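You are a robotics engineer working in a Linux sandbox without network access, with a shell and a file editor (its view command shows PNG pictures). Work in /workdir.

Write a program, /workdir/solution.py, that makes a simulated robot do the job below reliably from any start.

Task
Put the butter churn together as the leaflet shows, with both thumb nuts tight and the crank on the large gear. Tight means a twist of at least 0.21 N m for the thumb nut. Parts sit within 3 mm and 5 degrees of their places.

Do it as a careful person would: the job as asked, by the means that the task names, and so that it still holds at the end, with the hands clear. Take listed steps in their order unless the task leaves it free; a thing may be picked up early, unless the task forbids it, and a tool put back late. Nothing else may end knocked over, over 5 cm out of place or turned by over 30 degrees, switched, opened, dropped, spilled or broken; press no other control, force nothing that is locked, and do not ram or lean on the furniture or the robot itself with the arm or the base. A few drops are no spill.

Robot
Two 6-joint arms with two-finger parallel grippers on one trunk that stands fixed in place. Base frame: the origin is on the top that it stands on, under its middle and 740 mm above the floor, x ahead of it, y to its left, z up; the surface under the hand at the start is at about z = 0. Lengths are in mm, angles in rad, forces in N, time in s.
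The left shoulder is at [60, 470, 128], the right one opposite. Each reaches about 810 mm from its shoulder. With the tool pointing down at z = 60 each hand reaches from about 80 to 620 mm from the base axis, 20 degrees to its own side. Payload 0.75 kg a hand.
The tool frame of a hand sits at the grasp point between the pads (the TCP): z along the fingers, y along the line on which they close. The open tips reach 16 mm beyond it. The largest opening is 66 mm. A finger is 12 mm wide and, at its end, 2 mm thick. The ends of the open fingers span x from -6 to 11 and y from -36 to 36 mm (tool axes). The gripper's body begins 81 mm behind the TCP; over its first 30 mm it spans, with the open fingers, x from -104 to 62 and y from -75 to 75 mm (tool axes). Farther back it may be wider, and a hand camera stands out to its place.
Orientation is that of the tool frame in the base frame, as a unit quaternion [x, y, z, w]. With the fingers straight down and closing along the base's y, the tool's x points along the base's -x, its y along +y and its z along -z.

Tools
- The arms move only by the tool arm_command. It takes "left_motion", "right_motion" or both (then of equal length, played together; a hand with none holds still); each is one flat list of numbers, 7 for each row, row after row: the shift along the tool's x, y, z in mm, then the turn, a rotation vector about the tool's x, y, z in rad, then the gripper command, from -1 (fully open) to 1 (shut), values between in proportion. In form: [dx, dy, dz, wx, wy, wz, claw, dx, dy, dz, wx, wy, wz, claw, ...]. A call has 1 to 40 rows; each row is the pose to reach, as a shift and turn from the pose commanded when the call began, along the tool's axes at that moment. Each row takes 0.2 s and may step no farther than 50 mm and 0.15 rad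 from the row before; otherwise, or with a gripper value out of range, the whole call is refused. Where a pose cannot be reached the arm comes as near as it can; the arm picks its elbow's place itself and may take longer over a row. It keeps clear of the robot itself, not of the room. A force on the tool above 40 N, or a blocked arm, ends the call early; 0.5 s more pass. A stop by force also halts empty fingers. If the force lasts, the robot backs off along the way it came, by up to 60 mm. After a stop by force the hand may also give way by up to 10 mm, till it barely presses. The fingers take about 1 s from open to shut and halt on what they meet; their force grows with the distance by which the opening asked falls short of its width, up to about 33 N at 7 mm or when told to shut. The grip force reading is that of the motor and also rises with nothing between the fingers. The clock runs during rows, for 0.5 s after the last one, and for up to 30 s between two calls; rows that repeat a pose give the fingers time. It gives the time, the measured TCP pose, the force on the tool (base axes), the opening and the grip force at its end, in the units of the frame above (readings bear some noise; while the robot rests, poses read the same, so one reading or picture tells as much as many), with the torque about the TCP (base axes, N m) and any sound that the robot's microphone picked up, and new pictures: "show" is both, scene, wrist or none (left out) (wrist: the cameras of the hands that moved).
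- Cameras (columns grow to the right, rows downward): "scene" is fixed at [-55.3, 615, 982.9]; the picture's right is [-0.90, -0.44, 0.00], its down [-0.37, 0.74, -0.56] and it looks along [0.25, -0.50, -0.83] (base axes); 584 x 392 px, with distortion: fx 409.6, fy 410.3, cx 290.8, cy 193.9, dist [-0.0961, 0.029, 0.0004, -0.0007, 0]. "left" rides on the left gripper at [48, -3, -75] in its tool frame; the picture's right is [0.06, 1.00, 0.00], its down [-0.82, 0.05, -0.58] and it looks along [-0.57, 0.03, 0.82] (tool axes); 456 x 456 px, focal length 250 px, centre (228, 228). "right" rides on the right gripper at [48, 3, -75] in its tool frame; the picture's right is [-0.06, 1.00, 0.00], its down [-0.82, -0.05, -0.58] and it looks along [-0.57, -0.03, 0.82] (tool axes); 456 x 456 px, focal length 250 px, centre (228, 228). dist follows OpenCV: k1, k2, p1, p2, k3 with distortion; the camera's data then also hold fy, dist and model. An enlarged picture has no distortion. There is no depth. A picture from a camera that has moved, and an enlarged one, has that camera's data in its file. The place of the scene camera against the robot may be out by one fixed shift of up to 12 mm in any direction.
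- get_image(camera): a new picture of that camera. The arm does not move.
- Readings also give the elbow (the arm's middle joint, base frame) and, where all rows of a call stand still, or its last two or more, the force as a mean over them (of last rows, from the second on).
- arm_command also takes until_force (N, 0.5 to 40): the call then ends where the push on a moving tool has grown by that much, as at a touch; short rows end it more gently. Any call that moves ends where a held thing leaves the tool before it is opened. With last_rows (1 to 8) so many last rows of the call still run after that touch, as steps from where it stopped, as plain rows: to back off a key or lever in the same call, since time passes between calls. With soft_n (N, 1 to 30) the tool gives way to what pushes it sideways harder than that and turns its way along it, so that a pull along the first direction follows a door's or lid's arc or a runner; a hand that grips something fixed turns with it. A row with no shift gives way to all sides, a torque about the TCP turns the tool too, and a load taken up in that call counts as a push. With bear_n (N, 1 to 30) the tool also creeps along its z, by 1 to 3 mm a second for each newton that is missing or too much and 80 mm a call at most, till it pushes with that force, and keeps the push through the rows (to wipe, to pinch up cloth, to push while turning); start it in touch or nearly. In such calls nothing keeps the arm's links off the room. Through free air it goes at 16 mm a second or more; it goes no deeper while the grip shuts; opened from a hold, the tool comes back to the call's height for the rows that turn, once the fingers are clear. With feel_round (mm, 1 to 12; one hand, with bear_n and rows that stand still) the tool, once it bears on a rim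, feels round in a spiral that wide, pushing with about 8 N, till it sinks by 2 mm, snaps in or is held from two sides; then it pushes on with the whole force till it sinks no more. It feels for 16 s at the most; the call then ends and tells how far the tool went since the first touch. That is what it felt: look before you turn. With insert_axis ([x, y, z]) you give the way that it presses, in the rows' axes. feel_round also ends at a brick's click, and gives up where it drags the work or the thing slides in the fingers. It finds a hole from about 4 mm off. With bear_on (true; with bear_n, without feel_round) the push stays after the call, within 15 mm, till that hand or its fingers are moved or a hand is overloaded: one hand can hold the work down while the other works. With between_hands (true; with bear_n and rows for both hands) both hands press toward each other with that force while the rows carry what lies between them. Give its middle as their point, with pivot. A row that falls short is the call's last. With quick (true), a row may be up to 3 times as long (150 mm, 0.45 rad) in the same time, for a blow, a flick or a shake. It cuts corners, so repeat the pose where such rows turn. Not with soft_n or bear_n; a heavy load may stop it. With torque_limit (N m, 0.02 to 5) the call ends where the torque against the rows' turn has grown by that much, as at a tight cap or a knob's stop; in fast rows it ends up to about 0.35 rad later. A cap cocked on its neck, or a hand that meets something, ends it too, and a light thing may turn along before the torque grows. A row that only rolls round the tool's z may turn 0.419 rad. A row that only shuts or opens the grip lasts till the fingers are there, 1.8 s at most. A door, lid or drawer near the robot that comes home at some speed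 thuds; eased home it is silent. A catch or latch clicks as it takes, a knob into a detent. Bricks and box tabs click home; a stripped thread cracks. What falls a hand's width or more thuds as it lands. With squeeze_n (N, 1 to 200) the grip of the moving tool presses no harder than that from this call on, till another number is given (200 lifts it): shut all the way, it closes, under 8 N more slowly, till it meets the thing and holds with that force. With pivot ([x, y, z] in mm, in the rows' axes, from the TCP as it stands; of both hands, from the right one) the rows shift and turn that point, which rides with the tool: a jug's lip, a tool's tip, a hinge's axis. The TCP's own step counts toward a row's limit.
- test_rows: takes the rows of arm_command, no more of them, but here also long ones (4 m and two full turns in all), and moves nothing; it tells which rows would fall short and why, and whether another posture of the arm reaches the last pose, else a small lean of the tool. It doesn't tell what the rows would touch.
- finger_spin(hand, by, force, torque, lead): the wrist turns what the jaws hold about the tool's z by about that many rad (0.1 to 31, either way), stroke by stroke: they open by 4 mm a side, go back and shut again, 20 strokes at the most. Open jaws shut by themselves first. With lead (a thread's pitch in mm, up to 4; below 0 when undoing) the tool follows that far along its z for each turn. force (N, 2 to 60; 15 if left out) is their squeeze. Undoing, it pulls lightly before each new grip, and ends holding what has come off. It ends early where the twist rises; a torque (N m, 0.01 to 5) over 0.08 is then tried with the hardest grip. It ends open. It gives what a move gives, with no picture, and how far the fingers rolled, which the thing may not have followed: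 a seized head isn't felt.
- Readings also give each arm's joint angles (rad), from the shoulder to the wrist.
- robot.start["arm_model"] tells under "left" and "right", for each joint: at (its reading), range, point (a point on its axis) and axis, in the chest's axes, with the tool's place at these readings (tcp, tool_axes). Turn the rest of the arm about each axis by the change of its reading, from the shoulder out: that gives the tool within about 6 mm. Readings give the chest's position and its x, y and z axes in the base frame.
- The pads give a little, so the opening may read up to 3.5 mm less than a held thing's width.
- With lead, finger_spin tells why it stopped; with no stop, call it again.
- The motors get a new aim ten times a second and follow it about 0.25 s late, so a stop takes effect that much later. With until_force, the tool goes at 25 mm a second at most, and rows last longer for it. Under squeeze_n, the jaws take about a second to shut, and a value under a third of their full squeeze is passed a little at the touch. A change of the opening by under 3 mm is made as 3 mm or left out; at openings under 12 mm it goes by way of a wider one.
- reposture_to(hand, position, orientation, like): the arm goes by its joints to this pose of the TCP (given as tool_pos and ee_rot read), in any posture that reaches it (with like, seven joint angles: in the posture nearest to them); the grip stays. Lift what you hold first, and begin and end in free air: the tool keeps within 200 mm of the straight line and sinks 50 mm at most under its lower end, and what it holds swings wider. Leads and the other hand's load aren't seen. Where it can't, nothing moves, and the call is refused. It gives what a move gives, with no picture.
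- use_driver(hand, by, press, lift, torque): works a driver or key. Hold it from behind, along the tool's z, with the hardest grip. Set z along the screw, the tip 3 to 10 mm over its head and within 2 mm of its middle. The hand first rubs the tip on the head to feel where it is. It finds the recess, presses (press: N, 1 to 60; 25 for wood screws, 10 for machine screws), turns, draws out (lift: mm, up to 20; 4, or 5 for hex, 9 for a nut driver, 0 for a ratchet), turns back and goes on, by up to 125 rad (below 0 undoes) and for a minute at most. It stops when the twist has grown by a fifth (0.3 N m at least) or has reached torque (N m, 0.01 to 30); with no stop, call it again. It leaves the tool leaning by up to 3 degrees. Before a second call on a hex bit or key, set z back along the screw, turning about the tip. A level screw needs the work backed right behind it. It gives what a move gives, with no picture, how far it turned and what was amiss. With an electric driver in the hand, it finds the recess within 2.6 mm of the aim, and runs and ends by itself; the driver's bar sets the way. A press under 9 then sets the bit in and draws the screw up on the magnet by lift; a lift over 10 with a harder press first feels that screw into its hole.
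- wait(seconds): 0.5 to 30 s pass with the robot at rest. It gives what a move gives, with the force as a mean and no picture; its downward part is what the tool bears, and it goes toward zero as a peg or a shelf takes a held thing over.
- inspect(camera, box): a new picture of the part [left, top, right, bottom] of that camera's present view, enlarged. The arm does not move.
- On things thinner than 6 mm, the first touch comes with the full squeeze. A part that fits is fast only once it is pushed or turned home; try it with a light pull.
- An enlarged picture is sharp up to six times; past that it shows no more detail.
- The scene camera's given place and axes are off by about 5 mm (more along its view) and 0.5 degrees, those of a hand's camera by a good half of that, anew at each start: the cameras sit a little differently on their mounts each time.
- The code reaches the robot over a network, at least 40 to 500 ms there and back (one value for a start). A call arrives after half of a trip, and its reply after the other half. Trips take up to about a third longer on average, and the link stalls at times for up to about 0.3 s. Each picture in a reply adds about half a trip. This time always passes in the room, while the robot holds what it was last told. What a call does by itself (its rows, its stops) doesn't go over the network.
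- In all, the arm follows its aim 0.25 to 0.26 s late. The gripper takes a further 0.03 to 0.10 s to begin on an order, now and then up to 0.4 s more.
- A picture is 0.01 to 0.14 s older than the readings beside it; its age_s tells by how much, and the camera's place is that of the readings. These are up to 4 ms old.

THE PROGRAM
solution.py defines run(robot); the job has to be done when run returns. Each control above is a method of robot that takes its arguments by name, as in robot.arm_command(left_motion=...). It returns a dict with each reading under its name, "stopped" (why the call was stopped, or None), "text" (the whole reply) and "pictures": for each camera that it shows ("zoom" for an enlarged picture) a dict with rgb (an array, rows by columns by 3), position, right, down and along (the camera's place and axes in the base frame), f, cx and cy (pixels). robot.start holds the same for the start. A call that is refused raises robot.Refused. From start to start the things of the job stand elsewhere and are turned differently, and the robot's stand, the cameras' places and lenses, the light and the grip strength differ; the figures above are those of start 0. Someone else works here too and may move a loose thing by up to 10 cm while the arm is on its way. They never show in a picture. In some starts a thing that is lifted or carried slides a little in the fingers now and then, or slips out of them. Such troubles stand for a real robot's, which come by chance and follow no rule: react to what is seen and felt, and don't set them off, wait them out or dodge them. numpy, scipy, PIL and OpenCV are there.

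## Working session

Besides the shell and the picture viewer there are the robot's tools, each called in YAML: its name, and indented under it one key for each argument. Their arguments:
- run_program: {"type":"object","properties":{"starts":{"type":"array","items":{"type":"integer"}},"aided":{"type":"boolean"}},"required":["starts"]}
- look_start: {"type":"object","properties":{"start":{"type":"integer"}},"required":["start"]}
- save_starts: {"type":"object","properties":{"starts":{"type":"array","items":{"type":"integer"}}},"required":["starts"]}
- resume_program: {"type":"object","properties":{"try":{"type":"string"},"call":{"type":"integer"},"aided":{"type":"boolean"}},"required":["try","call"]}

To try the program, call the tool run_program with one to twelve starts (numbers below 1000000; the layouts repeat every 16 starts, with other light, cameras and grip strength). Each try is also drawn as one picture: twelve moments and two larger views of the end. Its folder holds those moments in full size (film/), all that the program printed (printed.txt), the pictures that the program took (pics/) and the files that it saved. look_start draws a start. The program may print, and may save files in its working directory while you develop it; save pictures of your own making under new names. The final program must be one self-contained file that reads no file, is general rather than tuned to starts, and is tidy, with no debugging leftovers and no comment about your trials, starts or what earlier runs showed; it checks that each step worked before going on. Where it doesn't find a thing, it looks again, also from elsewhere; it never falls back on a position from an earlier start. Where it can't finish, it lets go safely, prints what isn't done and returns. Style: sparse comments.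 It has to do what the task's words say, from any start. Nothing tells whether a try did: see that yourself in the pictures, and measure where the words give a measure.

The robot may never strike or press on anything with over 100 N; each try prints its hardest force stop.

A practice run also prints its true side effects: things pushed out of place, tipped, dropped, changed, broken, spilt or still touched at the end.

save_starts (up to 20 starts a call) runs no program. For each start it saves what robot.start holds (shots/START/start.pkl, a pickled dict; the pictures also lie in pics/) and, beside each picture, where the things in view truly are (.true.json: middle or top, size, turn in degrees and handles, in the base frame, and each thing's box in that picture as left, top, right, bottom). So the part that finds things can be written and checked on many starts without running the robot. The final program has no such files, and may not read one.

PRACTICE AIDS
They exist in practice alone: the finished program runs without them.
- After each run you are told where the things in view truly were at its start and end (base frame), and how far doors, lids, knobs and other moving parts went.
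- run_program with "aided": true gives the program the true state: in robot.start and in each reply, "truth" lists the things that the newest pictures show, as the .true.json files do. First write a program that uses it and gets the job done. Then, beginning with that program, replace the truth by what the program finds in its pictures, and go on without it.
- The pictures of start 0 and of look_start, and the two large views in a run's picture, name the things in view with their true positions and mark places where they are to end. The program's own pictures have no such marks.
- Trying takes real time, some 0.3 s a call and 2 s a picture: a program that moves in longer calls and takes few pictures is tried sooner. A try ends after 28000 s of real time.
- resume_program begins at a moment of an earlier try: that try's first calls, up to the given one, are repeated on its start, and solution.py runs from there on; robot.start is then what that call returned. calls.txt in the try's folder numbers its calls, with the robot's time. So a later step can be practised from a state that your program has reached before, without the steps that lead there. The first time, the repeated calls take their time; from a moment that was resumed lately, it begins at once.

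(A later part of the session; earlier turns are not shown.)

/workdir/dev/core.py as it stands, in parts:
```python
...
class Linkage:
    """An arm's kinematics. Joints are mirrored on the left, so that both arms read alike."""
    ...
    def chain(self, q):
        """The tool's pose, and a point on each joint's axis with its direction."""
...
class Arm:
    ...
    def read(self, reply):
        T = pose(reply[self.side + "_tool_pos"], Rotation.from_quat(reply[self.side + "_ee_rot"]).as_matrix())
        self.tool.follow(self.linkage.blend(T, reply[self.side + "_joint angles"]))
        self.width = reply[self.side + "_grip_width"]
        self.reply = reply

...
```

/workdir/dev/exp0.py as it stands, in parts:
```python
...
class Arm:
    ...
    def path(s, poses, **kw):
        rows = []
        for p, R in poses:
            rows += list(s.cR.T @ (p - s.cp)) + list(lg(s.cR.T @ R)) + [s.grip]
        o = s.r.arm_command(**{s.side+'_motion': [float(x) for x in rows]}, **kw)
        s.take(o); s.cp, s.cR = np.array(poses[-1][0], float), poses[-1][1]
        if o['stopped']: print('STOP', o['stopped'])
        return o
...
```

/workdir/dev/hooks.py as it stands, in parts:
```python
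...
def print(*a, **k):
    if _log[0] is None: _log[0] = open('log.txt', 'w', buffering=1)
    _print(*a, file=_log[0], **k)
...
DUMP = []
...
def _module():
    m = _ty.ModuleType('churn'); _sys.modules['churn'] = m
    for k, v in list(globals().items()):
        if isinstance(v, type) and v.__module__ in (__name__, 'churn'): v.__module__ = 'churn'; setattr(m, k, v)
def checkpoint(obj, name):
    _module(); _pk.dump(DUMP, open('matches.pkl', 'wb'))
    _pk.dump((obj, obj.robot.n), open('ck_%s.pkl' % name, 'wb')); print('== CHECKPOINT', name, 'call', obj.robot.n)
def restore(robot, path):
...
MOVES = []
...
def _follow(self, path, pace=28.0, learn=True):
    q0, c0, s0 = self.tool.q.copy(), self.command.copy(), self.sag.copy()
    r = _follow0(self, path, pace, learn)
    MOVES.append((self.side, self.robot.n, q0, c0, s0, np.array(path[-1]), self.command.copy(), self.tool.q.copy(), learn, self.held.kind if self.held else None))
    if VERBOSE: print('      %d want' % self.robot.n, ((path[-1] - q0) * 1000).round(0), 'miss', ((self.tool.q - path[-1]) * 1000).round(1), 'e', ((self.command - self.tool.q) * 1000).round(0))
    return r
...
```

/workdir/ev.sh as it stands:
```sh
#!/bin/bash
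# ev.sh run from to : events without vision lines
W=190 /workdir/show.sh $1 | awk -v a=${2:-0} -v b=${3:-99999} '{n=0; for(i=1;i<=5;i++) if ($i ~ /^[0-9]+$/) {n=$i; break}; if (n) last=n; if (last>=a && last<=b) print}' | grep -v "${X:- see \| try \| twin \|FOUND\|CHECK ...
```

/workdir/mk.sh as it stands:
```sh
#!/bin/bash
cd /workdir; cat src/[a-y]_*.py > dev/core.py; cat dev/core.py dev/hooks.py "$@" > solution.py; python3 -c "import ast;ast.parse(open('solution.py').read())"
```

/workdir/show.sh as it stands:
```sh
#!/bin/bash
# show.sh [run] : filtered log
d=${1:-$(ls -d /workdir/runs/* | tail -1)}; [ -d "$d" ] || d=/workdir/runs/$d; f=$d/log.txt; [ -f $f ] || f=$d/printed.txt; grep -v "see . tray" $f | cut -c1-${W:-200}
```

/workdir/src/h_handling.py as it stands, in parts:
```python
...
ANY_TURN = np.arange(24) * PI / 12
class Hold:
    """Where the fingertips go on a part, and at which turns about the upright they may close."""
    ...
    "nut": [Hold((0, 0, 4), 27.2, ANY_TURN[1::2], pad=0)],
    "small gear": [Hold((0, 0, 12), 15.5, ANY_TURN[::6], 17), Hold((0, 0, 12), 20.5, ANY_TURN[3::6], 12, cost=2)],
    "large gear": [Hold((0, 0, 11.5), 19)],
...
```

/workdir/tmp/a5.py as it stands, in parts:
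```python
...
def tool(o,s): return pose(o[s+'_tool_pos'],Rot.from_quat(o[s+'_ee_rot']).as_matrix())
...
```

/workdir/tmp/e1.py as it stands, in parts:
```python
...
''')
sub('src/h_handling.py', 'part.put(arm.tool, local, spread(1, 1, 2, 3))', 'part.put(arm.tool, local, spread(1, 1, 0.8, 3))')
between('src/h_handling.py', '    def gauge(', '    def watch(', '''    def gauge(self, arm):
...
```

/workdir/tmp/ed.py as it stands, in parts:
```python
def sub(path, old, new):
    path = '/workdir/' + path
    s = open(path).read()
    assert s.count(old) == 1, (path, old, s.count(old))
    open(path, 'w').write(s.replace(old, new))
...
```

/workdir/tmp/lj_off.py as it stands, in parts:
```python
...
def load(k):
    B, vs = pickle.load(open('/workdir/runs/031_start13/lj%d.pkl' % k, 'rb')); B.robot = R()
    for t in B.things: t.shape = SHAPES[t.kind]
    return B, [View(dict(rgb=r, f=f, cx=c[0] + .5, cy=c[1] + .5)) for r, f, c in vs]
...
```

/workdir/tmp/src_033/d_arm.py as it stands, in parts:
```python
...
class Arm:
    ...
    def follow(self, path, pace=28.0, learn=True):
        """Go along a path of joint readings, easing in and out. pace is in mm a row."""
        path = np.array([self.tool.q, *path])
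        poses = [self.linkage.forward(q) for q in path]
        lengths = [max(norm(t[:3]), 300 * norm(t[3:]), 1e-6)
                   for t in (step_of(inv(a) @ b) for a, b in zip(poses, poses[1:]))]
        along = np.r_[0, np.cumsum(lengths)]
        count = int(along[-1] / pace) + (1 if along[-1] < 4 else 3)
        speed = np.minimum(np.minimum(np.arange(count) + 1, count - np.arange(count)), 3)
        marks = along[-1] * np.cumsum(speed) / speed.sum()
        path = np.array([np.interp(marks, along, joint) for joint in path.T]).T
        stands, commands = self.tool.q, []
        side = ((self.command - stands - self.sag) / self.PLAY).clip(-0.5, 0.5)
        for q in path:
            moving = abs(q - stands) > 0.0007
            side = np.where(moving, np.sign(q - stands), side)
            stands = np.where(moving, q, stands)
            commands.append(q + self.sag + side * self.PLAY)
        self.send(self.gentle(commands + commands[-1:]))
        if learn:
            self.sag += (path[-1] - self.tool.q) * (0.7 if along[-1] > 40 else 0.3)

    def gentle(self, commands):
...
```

```bash
cd /workdir && X=" see " C=220 ./ev.sh 038_start51 413 9999 | head -40; cat tmp/miss.py
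```

```text
  [plan] 413 left small gear cost inf
  [plan] 413 right small gear cost 5.9 lean 12 yaw 77
        -> tip [  75.66 -321.35  228.39] q [ 1.13  0.46  0.9   0.07  1.42 -0.14] sag [ -3.46 -19.45  -7.07  -0.86  -0.43  -2.11] F [3.6, 7.8, 1.6]
        -> tip [-0.4  -1.34 69.59] q [ 0.54 -0.23  2.33  0.2   0.87 -0.87] sag [ -3.46 -19.45  -7.07  -0.86  -0.43  -2.11] F [4.0, 2.4, 0.1]
      415 want [-588. -678. 1440.  134. -565. -730.] miss [  1.4 -17.   -8.4   0.2  11.9   4.6] e [ -8. -16.   6.   1. -16.  -9.]
        -> tip [ 0.11  2.05 59.51] q [ 0.53 -0.21  2.34  0.2   0.85 -0.88] sag [-4.43 -7.54 -1.18 -1.03 -8.77 -5.32] F [-1.1, -1.7, 1.7]
      416 want [ -1.  17.   8.  -0. -12.  -5.] miss [-5.7  6.3  5.8  2.3 -4.9 -1.9] e [-1. -0. -2. -2. -7. -6.]
        -> tip [ 0.72 -0.15 22.6 ] q [ 0.54 -0.12  2.4   0.23  0.7  -0.92] sag [-2.71 -9.44 -2.92 -1.72 -7.29 -4.76] F [1.2, 0.1, 3.5]
      419 want [   8.   85.   60.   28. -149.  -42.] miss [ 1.4  7.4 -0.4  1.8 -1.   1. ] e [ -1.  -3.   2.  -1. -10.  -8.]
        -> tip [-0.87  0.16 27.19] q [ 0.54 -0.14  2.4   0.23  0.7  -0.91] sag [ -3.12 -11.65  -2.81  -2.24  -7.    -5.06] F [4.9, 3.2, -1.9]
      420 want [-1. -7.  0. -2.  1. -1.] miss [  0.7 -11.7   1.7  -6.2  -1.1   4.3] e [ -6. -13.  -2.   2.  -3. -12.]
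        -> tip [ 0.79  1.36 21.41] q [ 0.54 -0.11  2.4   0.22  0.7  -0.91] sag [-3.32 -8.15 -3.33 -0.38 -6.67 -6.34] F [-4.3, -1.7, -1.8]
      421 want [-1. 12. -2.  6.  1. -4.] miss [ 2.4  9.6  1.1 -7.5 -0.8  5.1] e [ -7.  -4.  -9.   9.  -3. -14.]
        -> tip [ 0.04  0.04 26.13] q [ 0.55 -0.13  2.4   0.23  0.7  -0.91] sag [ -4.03 -11.03  -3.66   1.86  -6.44  -7.87] F [1.6, 0.9, -4.9]
      422 want [ -2. -10.  -1.   7.   1.  -5.] miss [ 3.4 -7.4  1.  -6.8  0.5  6. ] e [-10. -17.  -9.  11.  -4. -16.]
        -> tip [ 0.38  0.62 22.52] q [ 0.54 -0.12  2.4   0.24  0.7  -0.92] sag [-5.05 -8.82 -3.96  3.9  -6.59 -9.65] F [-2.6, -0.9, 0.9]
      423 want [-3.  7. -1.  7. -0. -6.] miss [-3.1  6.8  0.9  5.1 -0.9 -3. ] e [-5. -2. -9.  1. -4. -9.]
        -> tip [-0.27  0.41 25.55] q [ 0.54 -0.13  2.4   0.23  0.7  -0.92] sag [ -4.11 -10.86  -4.23   2.37  -6.33  -8.74] F [1.4, 0.8, -4.2]
      424 want [ 3. -7. -1. -5.  1.  3.] miss [-0.5 -4.8  0.8 -2.6  0.8  2.4] e [ -1. -20. -10.   3.  -4.  -9.]
        -> tip [-0.1   0.56 13.73] q [ 0.54 -0.09  2.42  0.24  0.66 -0.93] sag [-3.95 -9.41 -4.48  3.15 -6.56 -9.46] F [0.9, 0.7, 3.1]
      426 want [  0.  30.  14.  15. -41. -17.] miss [ 1.5  4.6 -0.4 -6.3 -1.   4.5] e [ -4.  -1.   0.  12.  -9. -16.]
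        -> tip [-0.14  0.74 13.64] q [ 0.54 -0.1   2.42  0.24  0.66 -0.93] sag [ -4.39 -10.8   -4.36   5.03  -6.26 -10.8 ] F [0.0, 1.0, -2.5]
        -> tip [-0.38  0.85 13.83] q [ 0.54 -0.1   2.42  0.24  0.66 -0.93] sag [ -4.39 -10.8   -4.36   5.03  -6.26 -10.8 ] F [-0.1, 1.9, -0.5]
  [seize] 428 w 13.6 gf 28.1 off [ 0.6  -0.37 -0.94 -0.    0.26 -0.22]
Traceback (most recent call last):
  File "solution.py", line 2106, in run
    go(robot)
    ~~^^^^^^^
  File "solution.py", line 2120, in go
    B.persist(name, step)
    ~~~~~~~~~^^^^^^^^^^^^
  File "solution.py", line 1947, in persist
    if attempt():
       ~~~~~~~^^
  File "solution.py", line 1769, in fit
    arm = self.fetch(part, seat)
  File "solution.py", line 1719, in fetch
    self.pick(arm, part, hold, grasp, max(seat.entry + 12 if part.fitted else 0, 30))
    ~~~~~~~~~^^^^^^^^^^^^^^^^^^^^^^^^^^^^^^^^^^^^^^^^^^^^^^^^^^^^^^^^^^^^^^^^^^^^^^^^
  File "solution.py", line 1463, in pick
import pickle, glob, sys, collections, numpy as np
st = collections.defaultdict(list)
for f in glob.glob('/workdir/runs/030_*/matches.pkl'):
    for kind, T, q, fo, s, n, side, held, fitted, edges in pickle.load(open(f, 'rb')):
        st[kind, 'held' if held else 'fitted' if fitted else 'loose', 'wide' if fo < 255 else 'zoom'].append(q)
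for k in sorted(st):
    q = np.array(st[k]); print('%-32s n%4d miss %3d  p5 %.2f p25 %.2f p50 %.2f' % (' '.join(k), len(q), (q < .55).sum(), *np.percentile(q, [5, 25, 50])))
```

```bash
cd /workdir && cat tmp/ed.py; python3 - <<'EOF'
exec(open('tmp/ed.py').read())
EOF
grep -n "PLAY\|\.play(" src/*.py | cut -c1-170
```

```text
def sub(path, old, new):
    path = '/workdir/' + path
    s = open(path).read()
    assert s.count(old) == 1, (path, old, s.count(old))
    open(path, 'w').write(s.replace(old, new))
def between(path, a, b, new):
    path = '/workdir/' + path
    s = open(path).read()
    i = s.index(a); j = s.index(b, i) if b else len(s)
    open(path, 'w').write(s[:i] + new + s[j:])
src/d_arm.py:15:    PLAY = np.array([2.7, 13.5, 4.5, 2.2, 3.2, 2.2]) / 1000
src/d_arm.py:52:            if not self.play([step_of(back @ self.linkage.forward(q)) for q in batch], batch[-1], **options):
src/d_arm.py:58:        return all(self.play([(0, 0, 0, 0, 0, a - self.command[5]) for a in batch], np.r_[self.command[:5], batch[-1]], **options)
src/d_arm.py:77:        side = ((self.command - stands - self.sag) / self.PLAY).clip(-0.5, 0.5)
src/d_arm.py:82:            commands.append(q + self.sag + side * self.PLAY)
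```

```bash
cd /workdir && python3 - <<'EOF'
exec(open('tmp/ed.py').read())
sub('src/d_arm.py', "    PLAY = np.array([2.7, 13.5, 4.5, 2.2, 3.2, 2.2]) / 1000\n", "    PLAY = lash = np.array([2.7, 13.5, 4.5, 2.2, 3.2, 2.2]) / 1000\n")
sub('src/d_arm.py', "        side = ((self.command - stands - self.sag) / self.PLAY).clip(-0.5, 0.5)\n", "        side = before = ((self.command - stands - self.sag) / self.lash).clip(-0.5, 0.5)\n")
sub('src/d_arm.py', "side * self.PLAY)", "side * self.lash)")
sub('src/d_arm.py', """        if learn:
            self.sag += (path[-1] - self.tool.q) * (0.7 if along[-1] > 40 else 0.3)
""", """        miss = path[-1] - self.tool.q
        if learn and along[-1] > 40:
            self.sag += 0.7 * miss
            self.lash = 0.7 * self.lash + 0.3 * self.PLAY
        elif learn:
            self.sag += 0.3 * miss
            self.lash = (self.lash + 0.3 * miss * side * (side * before < 0)).clip(0.3 * self.PLAY, 1.4 * self.PLAY)
""")
sub('src/h_handling.py', """[Hold((0, 0, 12), 15.5, ANY_TURN[::6], 17), Hold((0, 0, 12), 20.5, ANY_TURN[3::6], 12, cost=2)]""", """[Hold((0, 0, 12.6), 15.5, ANY_TURN[::6], 17), Hold((0, 0, 12.6), 20.5, ANY_TURN[3::6], 12, cost=2)]""")
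sub('dev/hooks.py', "learn, self.held.kind if self.held else None))", "learn, self.held.kind if self.held else None, self.lash.copy(), self.reply[self.side + '_force'], self.reply[self.side + '_torque']))")
sub('dev/hooks.py', "    _module(); _pk.dump(DUMP, open('matches.pkl', 'wb'))\n", "    _module(); _pk.dump(MOVES, open('moves.pkl', 'wb'))\n")
EOF
./mk.sh dev/main.py
```

```text
(no output)
```

run_program:
  starts: [55,56,57,58,59,60]

```text
start 55: the program ran to its end; ended at 1292 s after 722 calls; force stops 0; side effects: none; picture: runs/039_start55/film.png
truly, at the start (base frame, mm): churn stand middle [293.0, 128.0, 82.0], turned 177.0 degrees; churn jar middle [239.0, 362.0, 64.0], turned 170.0 degrees; churn dasher middle [370.0, 382.0, 77.0], turned -45.0 degrees; churn lid middle [382.0, -249.0, 22.0], turned -92.0 degrees; small gear middle [290.0, -231.0, 14.0], turned -92.0 degrees; large gear middle [285.0, -158.0, 22.0], turned 174.0 degrees; churn crank middle [218.0, -200.0, 26.0], turned -104.0 degrees; thumb nut middle [292.0, -311.0, 12.0], turned 88.0 degrees; churn leaflet middle [563.0, 80.0, 133.0], turned -90.0 degrees; grey prep tray middle [320.0, -247.0, 6.0], turned -92.0 degrees; teal prep tray middle [310.0, 423.0, 6.0], turned -97.0 degrees
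truly, at the end (base frame, mm): churn stand middle [291.0, 132.0, 82.0], turned 175.0 degrees; churn jar middle [290.0, 131.0, 76.0], turned 173.0 degrees; churn dasher middle [291.0, 132.0, 95.0], turned -64.0 degrees; churn lid middle [290.0, 133.0, 148.0], turned 175.0 degrees; small gear middle [291.0, 132.0, 158.0], turned 117.0 degrees; large gear middle [287.0, 93.0, 166.0], turned 128.0 degrees; churn crank middle [304.0, 72.0, 191.0], turned -52.0 degrees; thumb nut middle [206.0, 139.0, 155.0], turned -97.0 degrees; thumb nut middle [375.0, 125.0, 155.0], turned 67.0 degrees; napkin middle [276.0, -534.0, 18.0], its own corners [[254.0, -535.0, 1.0], [209.0, -607.0, 1.0], [303.0, -536.0, 1.0], [311.0, -410.0, 3.0]], 23% lying open; teal prep tray middle [310.0, 423.0, 6.0], turned -97.0 degrees; grey prep tray middle [320.0, -247.0, 6.0], turned -92.0 degrees
DONE 722 calls, clock 1292.2 troubles ['the left arm was stopped: stopped in row 7 (left hand): the ']

start 56: the program ran to its end; ended at 1285 s after 697 calls; force stops 0; side effects: none; picture: runs/039_start56/film.png
truly, at the start (base frame, mm): churn stand middle [408.0, -63.0, 82.0], turned -76.0 degrees; churn jar middle [406.0, 306.0, 64.0], turned -65.0 degrees; churn dasher middle [249.0, 379.0, 77.0], turned -85.0 degrees; churn lid middle [430.0, -340.0, 22.0], turned -90.0 degrees; small gear middle [334.0, -398.0, 14.0], turned 14.0 degrees; large gear middle [298.0, -265.0, 22.0], turned -90.0 degrees; churn crank middle [277.0, -402.0, 26.0], turned 81.0 degrees; thumb nut middle [307.0, 277.0, 12.0], turned 42.0 degrees; thumb nut middle [343.0, -448.0, 12.0], turned 106.0 degrees; grey prep tray middle [368.0, -340.0, 6.0], turned -90.0 degrees; churn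 leaflet middle [613.0, -20.0, 133.0], turned -90.0 degrees; napkin middle [326.0, -634.0, 18.0], its own corners [[304.0, -635.0, 1.0], [259.0, -707.0, 1.0], [353.0, -636.0, 1.0], [361.0, -510.0, 3.0]], 23% lying open; teal prep tray middle [333.0, 333.0, 6.0], turned -65.0 degrees
truly, at the end (base frame, mm): churn stand middle [399.0, -34.0, 82.0], turned -67.0 degrees; churn jar middle [399.0, -34.0, 76.0], turned -169.0 degrees; churn dasher middle [400.0, -33.0, 95.0], turned 144.0 degrees; churn lid middle [400.0, -33.0, 148.0], turned -67.0 degrees; small gear middle [400.0, -33.0, 158.0], turned 54.0 degrees; large gear middle [437.0, -17.0, 166.0], turned 0.0 degrees; churn crank middle [437.0, -44.0, 191.0], turned -90.0 degrees; thumb nut middle [366.0, 45.0, 155.0], turned 63.0 degrees; thumb nut middle [432.0, -112.0, 155.0], turned -154.0 degrees; napkin middle [326.0, -634.0, 18.0], its own corners [[304.0, -635.0, 1.0], [259.0, -707.0, 1.0], [353.0, -636.0, 1.0], [361.0, -510.0, 3.0]], 23% lying open; teal prep tray middle [333.0, 333.0, 6.0], turned -65.0 degrees; grey prep tray middle [368.0, -340.0, 6.0], turned -90.0 degrees
DONE 697 calls, clock 1284.4 troubles ['the large gear is not where it was']

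start 57: the program ran to its end; ended at 1012 s after 638 calls; force stops 0; side effects: none; picture: runs/039_start57/film.png
truly, at the start (base frame, mm): churn stand middle [358.0, 29.0, 82.0], turned 40.0 degrees; churn jar middle [427.0, 288.0, 64.0], turned -91.0 degrees; churn dasher middle [407.0, 419.0, 77.0], turned -148.0 degrees; churn lid middle [430.0, -340.0, 22.0], turned -90.0 degrees; small gear middle [338.0, -325.0, 14.0], turned -90.0 degrees; large gear middle [278.0, -257.0, 22.0], turned 103.0 degrees; churn crank middle [196.0, -346.0, 22.0], turned -73.0 degrees; thumb nut middle [342.0, 319.0, 12.0], turned -111.0 degrees; thumb nut middle [338.0, -390.0, 12.0], turned -174.0 degrees; grey prep tray middle [368.0, -340.0, 6.0], turned -90.0 degrees; churn leaflet middle [613.0, -20.0, 133.0], turned -90.0 degrees; napkin middle [326.0, -634.0, 18.0], its own corners [[304.0, -635.0, 1.0], [259.0, -707.0, 1.0], [353.0, -636.0, 1.0], [361.0, -510.0, 3.0]], 23% lying open; teal prep tray middle [373.0, 344.0, 6.0], turned -91.0 degrees
truly, at the end (base frame, mm): churn stand middle [356.0, 32.0, 82.0], turned 43.0 degrees; churn jar middle [357.0, 31.0, 76.0], turned -153.0 degrees; churn dasher middle [357.0, 32.0, 95.0], turned 131.0 degrees; churn lid middle [357.0, 33.0, 148.0], turned -137.0 degrees; small gear middle [357.0, 32.0, 158.0], turned -48.0 degrees; large gear middle [384.0, 3.0, 166.0], turned 159.0 degrees; churn crank middle [394.0, 27.0, 191.0], turned 69.0 degrees; thumb nut middle [418.0, 90.0, 155.0], turned -80.0 degrees; thumb nut middle [294.0, -26.0, 155.0], turned 174.0 degrees; napkin middle [326.0, -634.0, 18.0], its own corners [[304.0, -635.0, 1.0], [259.0, -707.0, 1.0], [353.0, -636.0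, 1.0], [361.0, -510.0, 3.0]], 23% lying open; teal prep tray middle [373.0, 344.0, 6.0], turned -91.0 degrees; grey prep tray middle [368.0, -340.0, 6.0], turned -90.0 degrees
DONE 638 calls, clock 1012.1 troubles ['the right arm was stopped: stopped in row 7 (right hand): th', 'the small gear is not where it was']

start 58: the program ran to its end; ended at 1026 s after 655 calls; force stops 0; side effects: none; picture: runs/039_start58/film.png
truly, at the start (base frame, mm): churn stand middle [416.0, -24.0, 82.0], turned 97.0 degrees; churn jar middle [423.0, 295.0, 64.0], turned -90.0 degrees; churn dasher middle [292.0, 358.0, 77.0], turned -19.0 degrees; churn lid middle [431.0, -292.0, 22.0], turned -89.0 degrees; small gear middle [339.0, -279.0, 14.0], turned -89.0 degrees; large gear middle [298.0, -219.0, 22.0], turned -89.0 degrees; churn crank middle [185.0, -251.0, 22.0], turned 100.0 degrees; thumb nut middle [473.0, 403.0, 12.0], turned 160.0 degrees; thumb nut middle [345.0, -358.0, 12.0], turned 91.0 degrees; grey prep tray middle [369.0, -293.0, 6.0], turned -89.0 degrees; teal prep tray middle [368.0, 350.0, 6.0], turned -90.0 degrees; churn leaflet middle [613.0, 30.0, 133.0], turned -90.0 degrees; napkin middle [326.0, -584.0, 18.0], its own corners [[304.0, -585.0, 1.0], [258.0, -657.0, 1.0], [353.0, -586.0, 1.0], [361.0, -460.0, 3.0]], 23% lying open
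truly, at the end (base frame, mm): churn stand middle [414.0, -18.0, 82.0], turned 94.0 degrees; churn jar middle [414.0, -19.0, 76.0], turned -169.0 degrees; churn dasher middle [415.0, -18.0, 95.0], turned -136.0 degrees; churn lid middle [415.0, -18.0, 148.0], turned -86.0 degrees; small gear middle [415.0, -18.0, 158.0], turned -46.0 degrees; large gear middle [455.0, -15.0, 166.0], turned 3.0 degrees; churn crank middle [456.0, -41.0, 191.0], turned -87.0 degrees; thumb nut middle [407.0, 67.0, 155.0], turned 89.0 degrees; thumb nut middle [420.0, -103.0, 155.0], turned 33.0 degrees; napkin middle [326.0, -584.0, 18.0], its own corners [[304.0, -585.0, 1.0], [258.0, -657.0, 1.0], [353.0, -586.0, 1.0], [361.0, -460.0, 3.0]], 23% lying open; teal prep tray middle [368.0, 350.0, 6.0], turned -90.0 degrees; grey prep tray middle [369.0, -293.0, 6.0], turned -89.0 degrees
DONE 655 calls, clock 1026.3 troubles []

start 59: the program ran to its end; ended at 1039 s after 680 calls; force stops 0; side effects: none; picture: runs/039_start59/film.png
truly, at the start (base frame, mm): churn stand middle [415.0, -12.0, 82.0], turned 87.0 degrees; churn jar middle [407.0, 275.0, 64.0], turned -77.0 degrees; churn dasher middle [255.0, 376.0, 77.0], turned -179.0 degrees; churn lid middle [432.0, -349.0, 22.0], turned -92.0 degrees; small gear middle [337.0, -344.0, 14.0], turned 126.0 degrees; large gear middle [302.0, -270.0, 22.0], turned -92.0 degrees; churn crank middle [106.0, -318.0, 22.0], turned 127.0 degrees; thumb nut middle [393.0, 358.0, 12.0], turned -145.0 degrees; thumb nut middle [343.0, -412.0, 12.0], turned 88.0 degrees; grey prep tray middle [370.0, -347.0, 6.0], turned -92.0 degrees; teal prep tray middle [341.0, 316.0, 6.0], turned -77.0 degrees;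 napkin middle [326.0, -634.0, 18.0], its own corners [[304.0, -635.0, 1.0], [259.0, -707.0, 1.0], [353.0, -636.0, 1.0], [361.0, -510.0, 3.0]], 23% lying open
truly, at the end (base frame, mm): churn stand middle [411.0, -12.0, 82.0], turned 87.0 degrees; churn jar middle [411.0, -14.0, 76.0], turned -139.0 degrees; churn dasher middle [412.0, -12.0, 95.0], turned 55.0 degrees; churn lid middle [412.0, -13.0, 148.0], turned -93.0 degrees; small gear middle [412.0, -12.0, 158.0], turned -125.0 degrees; large gear middle [452.0, -15.0, 166.0], turned -152.0 degrees; churn crank middle [429.0, -27.0, 191.0], turned -152.0 degrees; thumb nut middle [416.0, 73.0, 155.0], turned 88.0 degrees; thumb nut middle [407.0, -97.0, 155.0], turned 97.0 degrees; napkin middle [326.0, -634.0, 18.0], its own corners [[304.0, -635.0, 1.0], [259.0, -707.0, 1.0], [353.0, -636.0, 1.0], [361.0, -510.0, 3.0]], 23% lying open; grey prep tray middle [369.0, -350.0, 6.0], turned -92.0 degrees; teal prep tray middle [341.0, 316.0, 6.0], turned -77.0 degrees
DONE 680 calls, clock 1038.9 troubles ['the lid is not where it was']

start 60: the program ran to its end; ended at 1359 s after 825 calls; force stops 0; side effects: none; picture: runs/039_start60/film.png
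truly, at the start (base frame, mm): churn stand middle [344.0, 41.0, 82.0], turned -53.0 degrees; churn jar middle [426.0, 279.0, 64.0], turned -86.0 degrees; churn dasher middle [295.0, 329.0, 77.0], turned -30.0 degrees; churn lid middle [427.0, -305.0, 22.0], turned -94.0 degrees; small gear middle [337.0, -313.0, 14.0], turned -92.0 degrees; large gear middle [303.0, -239.0, 22.0], turned -124.0 degrees; churn crank middle [195.0, -327.0, 22.0], turned -25.0 degrees; thumb nut middle [336.0, -363.0, 12.0], turned 86.0 degrees; grey prep tray middle [366.0, -300.0, 6.0], turned -94.0 degrees; churn leaflet middle [613.0, 30.0, 133.0], turned -90.0 degrees; napkin middle [326.0, -584.0, 18.0], its own corners [[304.0, -585.0, 1.0], [258.0, -657.0, 1.0], [353.0, -586.0, 1.0], [361.0, -460.0, 3.0]], 23% lying open; teal prep tray middle [367.0, 329.0, 6.0], turned -86.0 degrees
truly, at the end (base frame, mm): churn stand middle [334.0, 24.0, 82.0], turned -63.0 degrees; churn jar middle [334.0, 24.0, 76.0], turned -137.0 degrees; churn dasher middle [334.0, 25.0, 95.0], turned -67.0 degrees; churn lid middle [334.0, 25.0, 148.0], turned -63.0 degrees; small gear middle [334.0, 25.0, 158.0], turned -157.0 degrees; large gear middle [371.0, 43.0, 166.0], turned -11.0 degrees; churn crank middle [366.0, 18.0, 191.0], turned -101.0 degrees; thumb nut middle [295.0, 100.0, 155.0], turned 71.0 degrees; thumb nut middle [373.0, -51.0, 155.0], turned 54.0 degrees; napkin middle [326.0, -584.0, 18.0], its own corners [[304.0, -585.0, 1.0], [258.0, -657.0, 1.0], [353.0, -586.0, 1.0], [361.0, -460.0, 3.0]], 23% lying open; teal prep tray middle [367.0, 329.0, 6.0], turned -86.0 degrees; grey prep tray middle [366.0, -300.0, 6.0], turned -94.0 degrees
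DONE 825 calls, clock 1358.6 troubles ['the right arm was stopped: stopped in row 13 (right hand): t', 'the large gear is not where it was']
```

```bash
cd /workdir; for s in 55 56 57 58 59 60; do echo "--- $s"; grep "STEP\|TROUBLE\|tighten\]\|sits\]" runs/039_start$s/log.txt | cut -c1-110 | sed 's/=== STEP/#/' | awk '{printf "%s; ", $0} END {print ""}' | sed 's/  */ /g' | cut -c1-1900; done
```

```text
--- 55
# find the parts 0; # put the jar in the stand 42; [sits] 80 jar True (0.0 -0.8 -0.4 | 0.0 -0.1 yaw 15.0); # put the dasher in the jar 80; [sits] 120 dasher True (0.7 -0.1 0.1 | 0.3 0.1 yaw -59.7); # put the lid on 120; [sits] 206 lid True (0.2 0.5 0.1 | 0.2 -0.2 yaw -180.0); # reach the first stud 206; # put on the first thumb nut 206; [sits] 273 nut True (0.0 -0.2 0.7 | -0.5 0.1 yaw 0.3); # tighten the first thumb nut 273; [tighten] 361 peak 0.35 w 24.9; # reach the second stud 364; # put on the second thumb nut 364; [sits] 401 nut True (0.2 -0.1 0.1 | -0.3 0.2 yaw -74.9); # tighten the second thumb nut 401; [tighten] 486 peak 0.38 w 24.9; # put on the small gear 489; ## TROUBLE the left arm was stopped: stopped in row 7 (left hand): the held thing left the tool; the command; [sits] 596 small gear True (0.3 0.4 0.8 | -1.5 0.1 yaw 179.8); # put on the large gear 596; [sits] 644 large gear True (-0.2 -0.0 0.8 | 0.7 -0.2 yaw -47.5); # put on the crank 644; [sits] 718 crank True (-0.4 -0.3 -0.1 | -2.0 -0.0 yaw -180.0); 
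--- 56
# find the parts 0; # put the jar in the stand 45; [sits] 92 jar True (0.5 0.2 -0.4 | -0.1 0.0 yaw -30.1); # put the dasher in the jar 92; [sits] 173 dasher True (-0.4 0.4 -1.5 | -0.1 0.2 yaw -59.8); # put the lid on 173; [sits] 232 lid True (-1.1 0.8 -0.5 | -0.1 0.1 yaw -0.1); # reach the first stud 232; # put on the first thumb nut 232; [sits] 270 nut True (-0.4 -0.1 0.3 | -0.0 -0.7 yaw -164.6); # tighten the first thumb nut 270; [tighten] 373 peak 0.41 w 25.0; # reach the second stud 376; # put on the second thumb nut 400; [sits] 450 nut True (-0.4 -0.1 -0.1 | -0.5 -0.2 yaw 90.0); # tighten the second thumb nut 450; [tighten] 539 peak 0.37 w 25.0; # put on the small gear 542; [sits] 586 small gear True (-1.2 0.1 0.4 | 0.7 -0.0 yaw 0.4); # put on the large gear 586; ## TROUBLE the large gear is not where it was; [sits] 653 large gear True (-0.0 0.2 0.7 | -0.0 -0.6 yaw -112.4); # put on the crank 653; [sits] 693 crank True (0.1 0.4 -0.3 | 0.1 0.8 yaw 89.9); 
--- 57
# find the parts 0; # put the jar in the stand 46; [sits] 93 jar True (-0.7 -1.4 -0.7 | -0.0 0.1 yaw -104.8); # put the dasher in the jar 93; [sits] 131 dasher True (-1.1 -0.6 -0.4 | 0.3 -0.1 yaw -90.5); # put the lid on 131; [sits] 185 lid True (1.1 -0.5 -0.6 | -0.0 -0.1 yaw 179.8); # reach the first stud 185; # put on the first thumb nut 185; ## TROUBLE the right arm was stopped: stopped in row 7 (right hand): the held thing left the tool; the comma; [sits] 242 nut True (-0.3 -0.0 0.6 | -0.2 -0.1 yaw 0.1); # tighten the first thumb nut 242; [tighten] 333 peak 0.37 w 25.1; # reach the second stud 336; # put on the second thumb nut 336; [sits] 375 nut True (0.0 -0.3 -0.1 | -0.4 0.5 yaw -29.7); # tighten the second thumb nut 375; [tighten] 485 peak 0.35 w 25.1; # put on the small gear 488; ## TROUBLE the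 small gear is not where it was; [sits] 552 small gear True (-0.0 1.0 -0.2 | -0.1 1.0 yaw -179.4); # put on the large gear 552; [sits] 592 large gear True (-0.0 0.3 0.9 | 0.8 0.3 yaw -64.6); # put on the crank 592; [sits] 634 crank True (0.0 -0.9 -0.5 | 0.3 -2.4 yaw -90.1); 
--- 58
# find the parts 0; # put the jar in the stand 42; [sits] 85 jar True (1.0 0.3 -0.6 | -0.1 -0.0 yaw -0.3); # put the dasher in the jar 85; [sits] 169 dasher True (0.3 0.3 -1.2 | -0.1 0.2 yaw -44.8); # put the lid on 169; [sits] 234 lid True (-0.5 0.9 -0.5 | 0.1 0.1 yaw 0.0); # reach the first stud 234; # put on the first thumb nut 234; [sits] 268 nut True (-0.2 0.2 -0.3 | 0.2 -0.4 yaw 104.6); # tighten the first thumb nut 268; [tighten] 362 peak 0.35 w 25.1; # reach the second stud 365; # put on the second thumb nut 365; [sits] 407 nut True (-0.5 -0.0 0.0 | -0.5 0.4 yaw 75.1); # tighten the second thumb nut 407; [tighten] 496 peak 0.36 w 25.1; # put on the small gear 499; [sits] 556 small gear True (-0.6 0.3 0.3 | -0.3 -0.3 yaw -89.3); # put on the large gear 556; [sits] 609 large gear True (-0.7 0.6 0.6 | 0.6 -0.4 yaw 88.1); # put on the crank 609; [sits] 650 crank True (-0.2 -0.5 -0.7 | -0.6 -0.7 yaw -89.4); 
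--- 59
# find the parts 0; # put the jar in the stand 46; [sits] 90 jar True (1.7 -0.0 -0.6 | 0.0 0.0 yaw 44.9); # put the dasher in the jar 90; [sits] 169 dasher True (-0.9 -0.8 -0.5 | 0.1 0.4 yaw -29.9); # put the lid on 169; ## TROUBLE the lid is not where it was; [sits] 239 lid True (0.2 0.3 -0.1 | 0.0 0.1 yaw 0.1); # reach the first stud 239; # put on the first thumb nut 239; [sits] 289 nut True (-0.1 0.0 0.1 | 0.4 -0.3 yaw 119.1); # tighten the first thumb nut 289; [tighten] 382 peak 0.36 w 25.1; # reach the second stud 385; # put on the second thumb nut 385; [sits] 440 nut True (-0.1 0.0 0.0 | -0.6 -0.4 yaw 120.9); # tighten the second thumb nut 440; [tighten] 552 peak 0.41 w 25.1; # put on the small gear 555; [sits] 596 small gear True (-1.1 0.1 0.3 | -0.5 0.2 yaw 180.0); # put on the large gear 596; [sits] 631 large gear True (-0.5 0.0 0.5 | 0.1 -0.6 yaw 120.8); # put on the crank 631; [sits] 675 crank True (-0.5 -0.4 -0.9 | -0.2 0.1 yaw 179.8); 
--- 60
# find the parts 0; # put the jar in the stand 44; [sits] 82 jar True (0.2 -0.7 -0.6 | 0.0 0.1 yaw 15.2); # put the dasher in the jar 82; [sits] 120 dasher True (-1.0 -0.0 -2.1 | 0.3 -0.1 yaw -0.2); # put the lid on 120; [sits] 218 lid True (-0.7 -0.3 -0.0 | -0.1 0.0 yaw 0.0); # reach the first stud 218; ## TROUBLE the right arm was stopped: stopped in row 13 (right hand): the held thing left the tool; the comm; # put on the first thumb nut 267; [sits] 306 nut True (-0.3 -0.5 0.0 | -0.0 -0.9 yaw 45.2); # tighten the first thumb nut 306; [tighten] 405 peak 0.38 w 24.9; # reach the second stud 408; # put on the second thumb nut 408; [sits] 457 nut True (-0.3 -0.3 0.1 | -0.6 -0.1 yaw 90.6); # tighten the second thumb nut 457; [tighten] 557 peak 0.39 w 24.9; # put on the small gear 560; [sits] 606 small gear True (0.5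 0.1 0.9 | 0.0 0.4 yaw 89.6); # put on the large gear 606; ## TROUBLE the large gear is not where it was; [sits] 778 large gear True (0.3 0.6 0.3 | -0.2 -0.8 yaw -29.9); # put on the crank 778; [sits] 821 crank True (0.4 -0.6 0.4 | 0.6 -0.4 yaw -90.8); 
```

```bash
cd /workdir && cat > tmp/lash.py <<'EOF'
import pickle, glob, numpy as np, sys
exec(open('/workdir/dev/core.py').read())
start = pickle.load(open('/workdir/shots/0/start.pkl','rb'))
L = {s: Linkage(start, s) for s in ('left','right')}
np.set_printoptions(precision=2, suppress=True, linewidth=170)
rows = []
for f in sorted(glob.glob('/workdir/runs/%s*/moves.pkl' % sys.argv[1])):
    M = pickle.load(open(f,'rb'))
    for side,n,q0,c0,s0,want,c,q,learn,held,lash,F,Tq in M:
        if not learn: continue
        T, pts, axes = L[side].chain(q)
        lever = lambda p: (np.cross(p - pts, (0,0,-1/400)) * axes).sum(1)
        rows.append((f, side, q - q0, c - q, lever(pts[2]), lever(pts[5]), lever(pts[5] + 100*axes[5]), held, want - q0, lash))
for j in range(6):
    print('joint', j)
    for f in sorted({r[0] for r in rows}):
      for side in ('left','right'):
        R = [r for r in rows if r[0]==f and r[1]==side and abs(r[2][j]) > .003 and abs(r[2]).max() < .15 and r[7] not in ('jar',)]
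        if len(R) < 15: continue
        s = np.array([np.sign(r[2][j]) for r in R]); e = np.array([r[3][j] for r in R])*1000
        g = np.array([r[6][j] for r in R]); g2 = np.array([r[4][j] for r in R])
        A = np.c_[np.ones(len(R)), g, s, s*abs(g)] if j in (1,2,3,4) else np.c_[np.ones(len(R)), s]
        x = np.linalg.lstsq(A, e, rcond=None)[0]
        A0 = np.c_[np.ones(len(R)), g, s]; x0 = np.linalg.lstsq(A0, e, rcond=None)[0]
        if j in (1,2) or f.endswith('55/moves.pkl'): print(f[-15:-10], side, len(R), x, 'res %.1f' % np.std(A@x-e), '| const %.1f res %.1f' % (x0[2], np.std(A0@x0-e)), 'g %.2f..%.2f' % (g.min(), g.max()))
EOF
python3 tmp/lash.py 039
```

```text
joint 0
art55 left 26 [-0.63  3.34] res 4.9 | const 3.3 res 4.9 g 0.00..0.00
art55 right 15 [1.29 2.11] res 5.7 | const 2.1 res 5.7 g 0.00..0.00
joint 1
art55 left 80 [  6.22 -22.34   0.48  10.71] res 2.7 | const 10.9 res 3.6 g 0.36..1.35
art55 right 58 [  3.7  -21.73   7.56   3.72] res 2.6 | const 11.2 res 2.7 g 0.50..1.41
art56 left 52 [ 10.94 -26.13   0.03  10.91] res 3.3 | const 11.5 res 4.9 g 0.15..1.35
art56 right 63 [  0.8  -19.14   4.13   6.21] res 3.9 | const 10.2 res 4.3 g 0.50..1.45
art57 left 56 [-4.41 -6.34  4.13  7.48] res 6.0 | const 13.0 res 6.2 g 0.36..1.33
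art57 right 77 [ 10.79 -29.38   2.99   7.45] res 5.5 | const 10.3 res 5.9 g 0.51..1.43
art58 left 52 [  8.14 -25.     3.48   8.32] res 3.6 | const 12.2 res 4.5 g 0.38..1.35
art58 right 63 [  1.1  -18.17   0.59  11.84] res 4.2 | const 13.0 res 5.2 g 0.51..1.40
art59 left 56 [  7.25 -24.78   1.94   9.37] res 3.4 | const 12.3 res 4.5 g 0.38..1.35
art59 right 75 [ -0.6  -15.38   2.55  10.72] res 3.7 | const 14.1 res 4.7 g 0.46..1.40
art60 left 55 [  0.81 -13.8    5.57   5.28] res 5.1 | const 10.8 res 5.2 g 0.38..1.25
art60 right 76 [ -0.33 -17.39   6.69   5.6 ] res 4.3 | const 12.9 res 4.6 g 0.51..1.40
joint 2
art55 left 86 [-7.03 -0.18 10.8  -7.85] res 3.2 | const 5.1 res 3.3 g 0.54..0.79
art55 right 53 [ -6.6    1.34  26.8  -29.14] res 3.9 | const 6.5 res 4.6 g 0.55..0.90
art56 left 55 [-12.01  13.18  11.66  -5.32] res 7.5 | const 7.7 res 7.5 g 0.57..0.82
art56 right 90 [ -2.35  -4.75  16.16 -17.69] res 7.1 | const 3.4 res 7.3 g 0.44..0.87
art57 left 69 [  0.8  -31.94  24.46 -23.33] res 13.4 | const 7.2 res 13.4 g 0.57..0.83
art57 right 84 [-10.19   9.03  16.72 -18.93] res 10.1 | const 3.4 res 10.3 g 0.41..0.87
art58 left 53 [  9.79 -24.32 -20.51  34.37] res 5.5 | const 5.0 res 5.6 g 0.65..0.82
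art58 right 73 [ -7.52   3.77  15.04 -14.78] res 8.3 | const 4.5 res 8.5 g 0.44..0.85
art59 left 60 [-16.71  15.2   24.68 -27.55] res 7.0 | const 4.3 res 7.0 g 0.60..0.83
art59 right 84 [-3.31 -9.08  9.67 -5.27] res 5.7 | const 5.8 res 5.7 g 0.40..0.87
art60 left 56 [  5.57 -20.21  11.64  -8.64] res 4.6 | const 5.2 res 4.6 g 0.62..0.83
art60 right 110 [-18.96  16.49  21.49 -24.64] res 8.9 | const 3.2 res 9.1 g 0.42..0.85
joint 3
art55 left 58 [   1.35 -227.17    0.76  108.82] res 3.3 | const 1.7 res 3.3 g -0.00..0.02
art55 right 25 [  0.5  -26.14   2.75 -12.41] res 4.4 | const 2.5 res 4.4 g -0.09..0.08
joint 4
art55 left 106 [-0.49 44.21  1.99 50.44] res 3.2 | const 2.2 res 3.2 g -0.01..0.05
art55 right 65 [ -0.81 -28.06   4.59 -67.95] res 3.3 | const 3.0 res 4.2 g -0.01..0.16
joint 5
art55 left 64 [2.2  2.44] res 9.1 | const 2.4 res 9.1 g -0.00..0.00
art55 right 36 [-0.31  2.03] res 4.4 | const 2.0 res 4.4 g -0.00..0.00
```

```bash
cd /workdir && X=" see \| try \| twin \|CHECKP\|>> \|plan\]" C=130 ./ev.sh 039_start60 606 778 | head -100
```

```text
  [sits] 606 small gear True (0.5 0.1 0.9 | 0.0 0.4 yaw 89.6)
=== STEP put on the large gear 606
  ## TROUBLE the large gear is not where it was
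Could not yet put on the large gear: the large gear is not where it was
    622 examine large gear f1055 n464 q0.73 (362.2 -305.9 3.8 | -0.1 0.0 yaw 55.4)
  622 FOUND large gear (362.2 -305.9 3.8 | -0.1 0.0 yaw 55.4)
  [seize] 637 w 18.8 gf 32.8 off [-4.61  5.57  2.04 39.36  0.28 89.22]
  [gauge] 639 True w 18.8 in hand (4.8 -2.1 29.2 | 21.1 -8.9 yaw 157.0)
  [gauge] 643 True w 18.8 in hand (4.9 -2.1 29.4 | 21.4 -8.9 yaw 157.2)
  [approach] 648 (-0.2 0.4 21.7 | -0.3 0.3 yaw -31.2) want yaw -31
    652 dip to 12.5 from [ 0.03 -0.32 20.81 -0.24] got [ 0.06 -0.35 16.61 -0.28]
  [scrub] 653 r 1.0 [-0.16 -0.04 10.35 -0.27]
  [lower] 657 (-0.2 0.5 2.6 | 0.6 -0.9 yaw -31.1)
    658 dip to 6.1 from [-0.18  0.45  2.59 -0.17] got [-0.1   0.49  2.53 -0.11]
    659 dip to 8.6 from [-0.1   0.49  2.53 -0.11] got [-0.01  0.38  3.57 -0.17]
    660 dip to 11.6 from [-0.01  0.38  3.57 -0.17] got [ 0.16  0.42 10.31 -0.12]
    666 dip to -2.4 from [ 0.12  0.15  8.57 -0.21] got [-0.18  0.52  2.14 -0.18]
  [scrub] 667 r 1.0 [-0.22  1.03  0.22 -0.35]
    668 dip to 3.7 from [-0.22  1.03  0.22 -0.35] got [-0.1   0.75  0.38 -0.4 ]
    669 dip to 6.2 from [-0.1   0.75  0.38 -0.4 ] got [-0.37  0.45  2.22 -0.42]
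    671 dip to -2.4 from [ 0.    0.23  2.51 -0.09] got [ 0.06  0.36  2.22 -0.05]
  [scrub] 672 r 1.5 [ 0.02  0.38  0.83 -0.03]
    673 dip to 4.3 from [ 0.02  0.38  0.83 -0.03] got [ 0.08 -0.11  1.06 -0.09]
    674 dip to 6.8 from [ 0.08 -0.11  1.06 -0.09] got [ 0.3  -0.17  4.38 -0.08]
    685 dip to -2.4 from [0.76 0.15 6.35 4.47] got [0.9  0.38 1.98 4.4 ]
  [scrub] 686 r 1.0 [0.89 0.57 1.56 4.09]
    687 dip to 5.1 from [0.89 0.57 1.56 4.09] got [ 0.93 -0.03  1.67  4.1 ]
    688 dip to 7.6 from [ 0.93 -0.03  1.67  4.1 ] got [ 0.97 -0.07  4.66  4.15]
    699 dip to -2.4 from [ 0.01  0.77  5.58 -4.13] got [-0.39  0.98  1.48 -4.07]
  [scrub] 700 r 1.0 [-0.81  1.14  0.95 -4.07]
    701 dip to 4.4 from [-0.81  1.14  0.95 -4.07] got [-0.69  1.09  1.72 -4.02]
    702 dip to 6.9 from [-0.69  1.09  1.72 -4.02] got [-0.22  0.67  2.6  -4.02]
    713 dip to -2.4 from [ 0.12 -0.6   2.95 -0.52] got [ 0.09 -0.34  1.2  -0.56]
  [scrub] 714 r 1.0 [-0.33  0.1   1.28 -0.4 ]
    715 dip to 4.8 from [-0.33  0.1   1.28 -0.4 ] got [-0.51  0.27  3.82 -0.39]
    726 dip to -2.4 from [-0.54  0.35  5.76 -0.59] got [-0.67  1.16  5.12 -0.63]
  [scrub] 727 r 1.0 [-0.92  1.5   3.86 -0.37]
    728 dip to 7.4 from [-0.92  1.5   3.86 -0.37] got [-0.59  0.28  3.79 -0.03]
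    729 dip to 9.9 from [-0.59  0.28  3.79 -0.03] got [-0.59  0.3   4.1   0.01]
    730 dip to 12.9 from [-0.59  0.3   4.1   0.01] got [-0.49  0.27  7.23  0.07]
    741 dip to -2.4 from [ 0.78 -1.93 11.67  3.33] got [-0.02 -0.97  7.06  3.39]
  [scrub] 742 r 1.0 [-1.02 -0.07  4.94  3.62]
    743 dip to 8.4 from [-1.02 -0.07  4.94  3.62] got [-0.9  -0.24  4.85  3.66]
    744 dip to 10.9 from [-0.9  -0.24  4.85  3.66] got [-0.84 -0.34  5.25  3.65]
    745 dip to 13.9 from [-0.84 -0.34  5.25  3.65] got [-0.7  -0.38  5.58  3.63]
    756 dip to -2.4 from [ 0.08 -2.61  6.89 -3.86] got [ 0.2  -1.92  6.08 -4.07]
  [scrub] 757 r 1.0 [-0.66 -1.29  2.64 -3.76]
    758 dip to 6.1 from [-0.66 -1.29  2.64 -3.76] got [-0.56 -1.76  2.85 -3.64]
    759 dip to 8.6 from [-0.56 -1.76  2.85 -3.64] got [-0.47 -1.8   2.94 -3.65]
    760 dip to 11.6 from [-0.47 -1.8   2.94 -3.65] got [-0.42 -2.26  3.17 -3.7 ]
    771 dip to -2.4 from [ 0.48 -0.    2.09  0.51] got [0.27 0.51 0.32 0.58]
  [scrub] 772 r 1.0 [ 0.24  0.98 -0.08  0.65]
  [lower] 774 (0.3 0.8 0.9 | 0.0 -0.7 yaw -30.1)
  [sits] 778 large gear True (0.3 0.6 0.3 | -0.2 -0.8 yaw -29.9)
=== STEP put on the crank 778
```

```bash
cd /workdir && for s in 55 56 57 58 59 60; do awk '/=== STEP/ {if (n) printf "%s:%d/%d ", name, n, p; name=$5$6$7; n=0; p=0} / dip to/ {n++} /seize\]/ {p++} END {printf "%s:%d/%d\n", name, n, p}' runs/039_start$s/log.txt; done; X=" see \| try \| twin \|CHECKP\|>> \|plan\]" C=130 ./ev.sh 039_start55 644 718 | head -50
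```

```text
jarinthe:1/1 lidon120:4/2 thefirstthumb:1/2 thesecondthumb:1/1 thesmallgear:1/3 thelargegear:1/1 thecrank644:1/2
jarinthe:1/1 lidon173:5/1 thefirstthumb:1/1 thesecondthumb:4/1 thesmallgear:1/1 thelargegear:5/1 thecrank653:1/1
jarinthe:1/1 lidon131:4/1 thefirstthumb:1/2 thesecondthumb:1/1 thesmallgear:1/1 thelargegear:1/1 thecrank592:1/1
jarinthe:1/1 lidon169:5/1 thefirstthumb:1/1 thesecondthumb:1/1 thesmallgear:3/1 thelargegear:3/1 thecrank609:1/1
jarinthe:1/1 lidon169:3/1 thefirstthumb:3/1 thesecondthumb:4/1 thesmallgear:1/1 thelargegear:1/1 thecrank631:1/1
jarinthe:1/1 lidon120:6/2 thefirstthumb:1/1 thesecondthumb:3/1 thesmallgear:1/1 thelargegear:31/1 thecrank778:1/1
  [sits] 644 large gear True (-0.2 -0.0 0.8 | 0.7 -0.2 yaw -47.5)
=== STEP put on the crank 644
  [seize] 659 w 16.5 gf 32.9 off [-0.23 -0.    0.17  0.03  0.13 -0.04]
  [gauge] 661 True w 16.5 in hand (23.5 1.3 34.3 | 0.3 0.0 yaw 150.1)
  [gauge] 664 True w 16.5 in hand (23.1 1.5 33.9 | 0.2 0.1 yaw 149.9)
  [approach] 668 (-0.5 0.0 15.7 | 0.1 0.0 yaw -89.9) want yaw 270
  [lower] 674 (0.1 0.3 -0.6 | 0.2 0.2 yaw -90.3)
  [seize] 692 w 20.9 gf 32.9 off [-0.38 -0.39 -0.19  0.06 -0.08 -0.21]
  [gauge] 694 True w 20.9 in hand (-8.9 0.0 18.0 | -0.0 -0.1 yaw 0.2)
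  [gauge] 699 True w 20.9 in hand (-9.1 -0.0 18.6 | -1.8 -0.1 yaw 0.1)
  [approach] 705 (0.7 -0.5 17.5 | -0.0 0.3 yaw -179.9) want yaw 180
    710 dip to 8.0 from [ 0.17 -0.11 17.89  0.12] got [-1.59  0.11  7.27  0.09]
  [lower] 714 (-0.6 -0.3 -0.4 | 0.2 0.3 yaw 179.8)
  [sits] 718 crank True (-0.4 -0.3 -0.1 | -2.0 -0.0 yaw -180.0)
```

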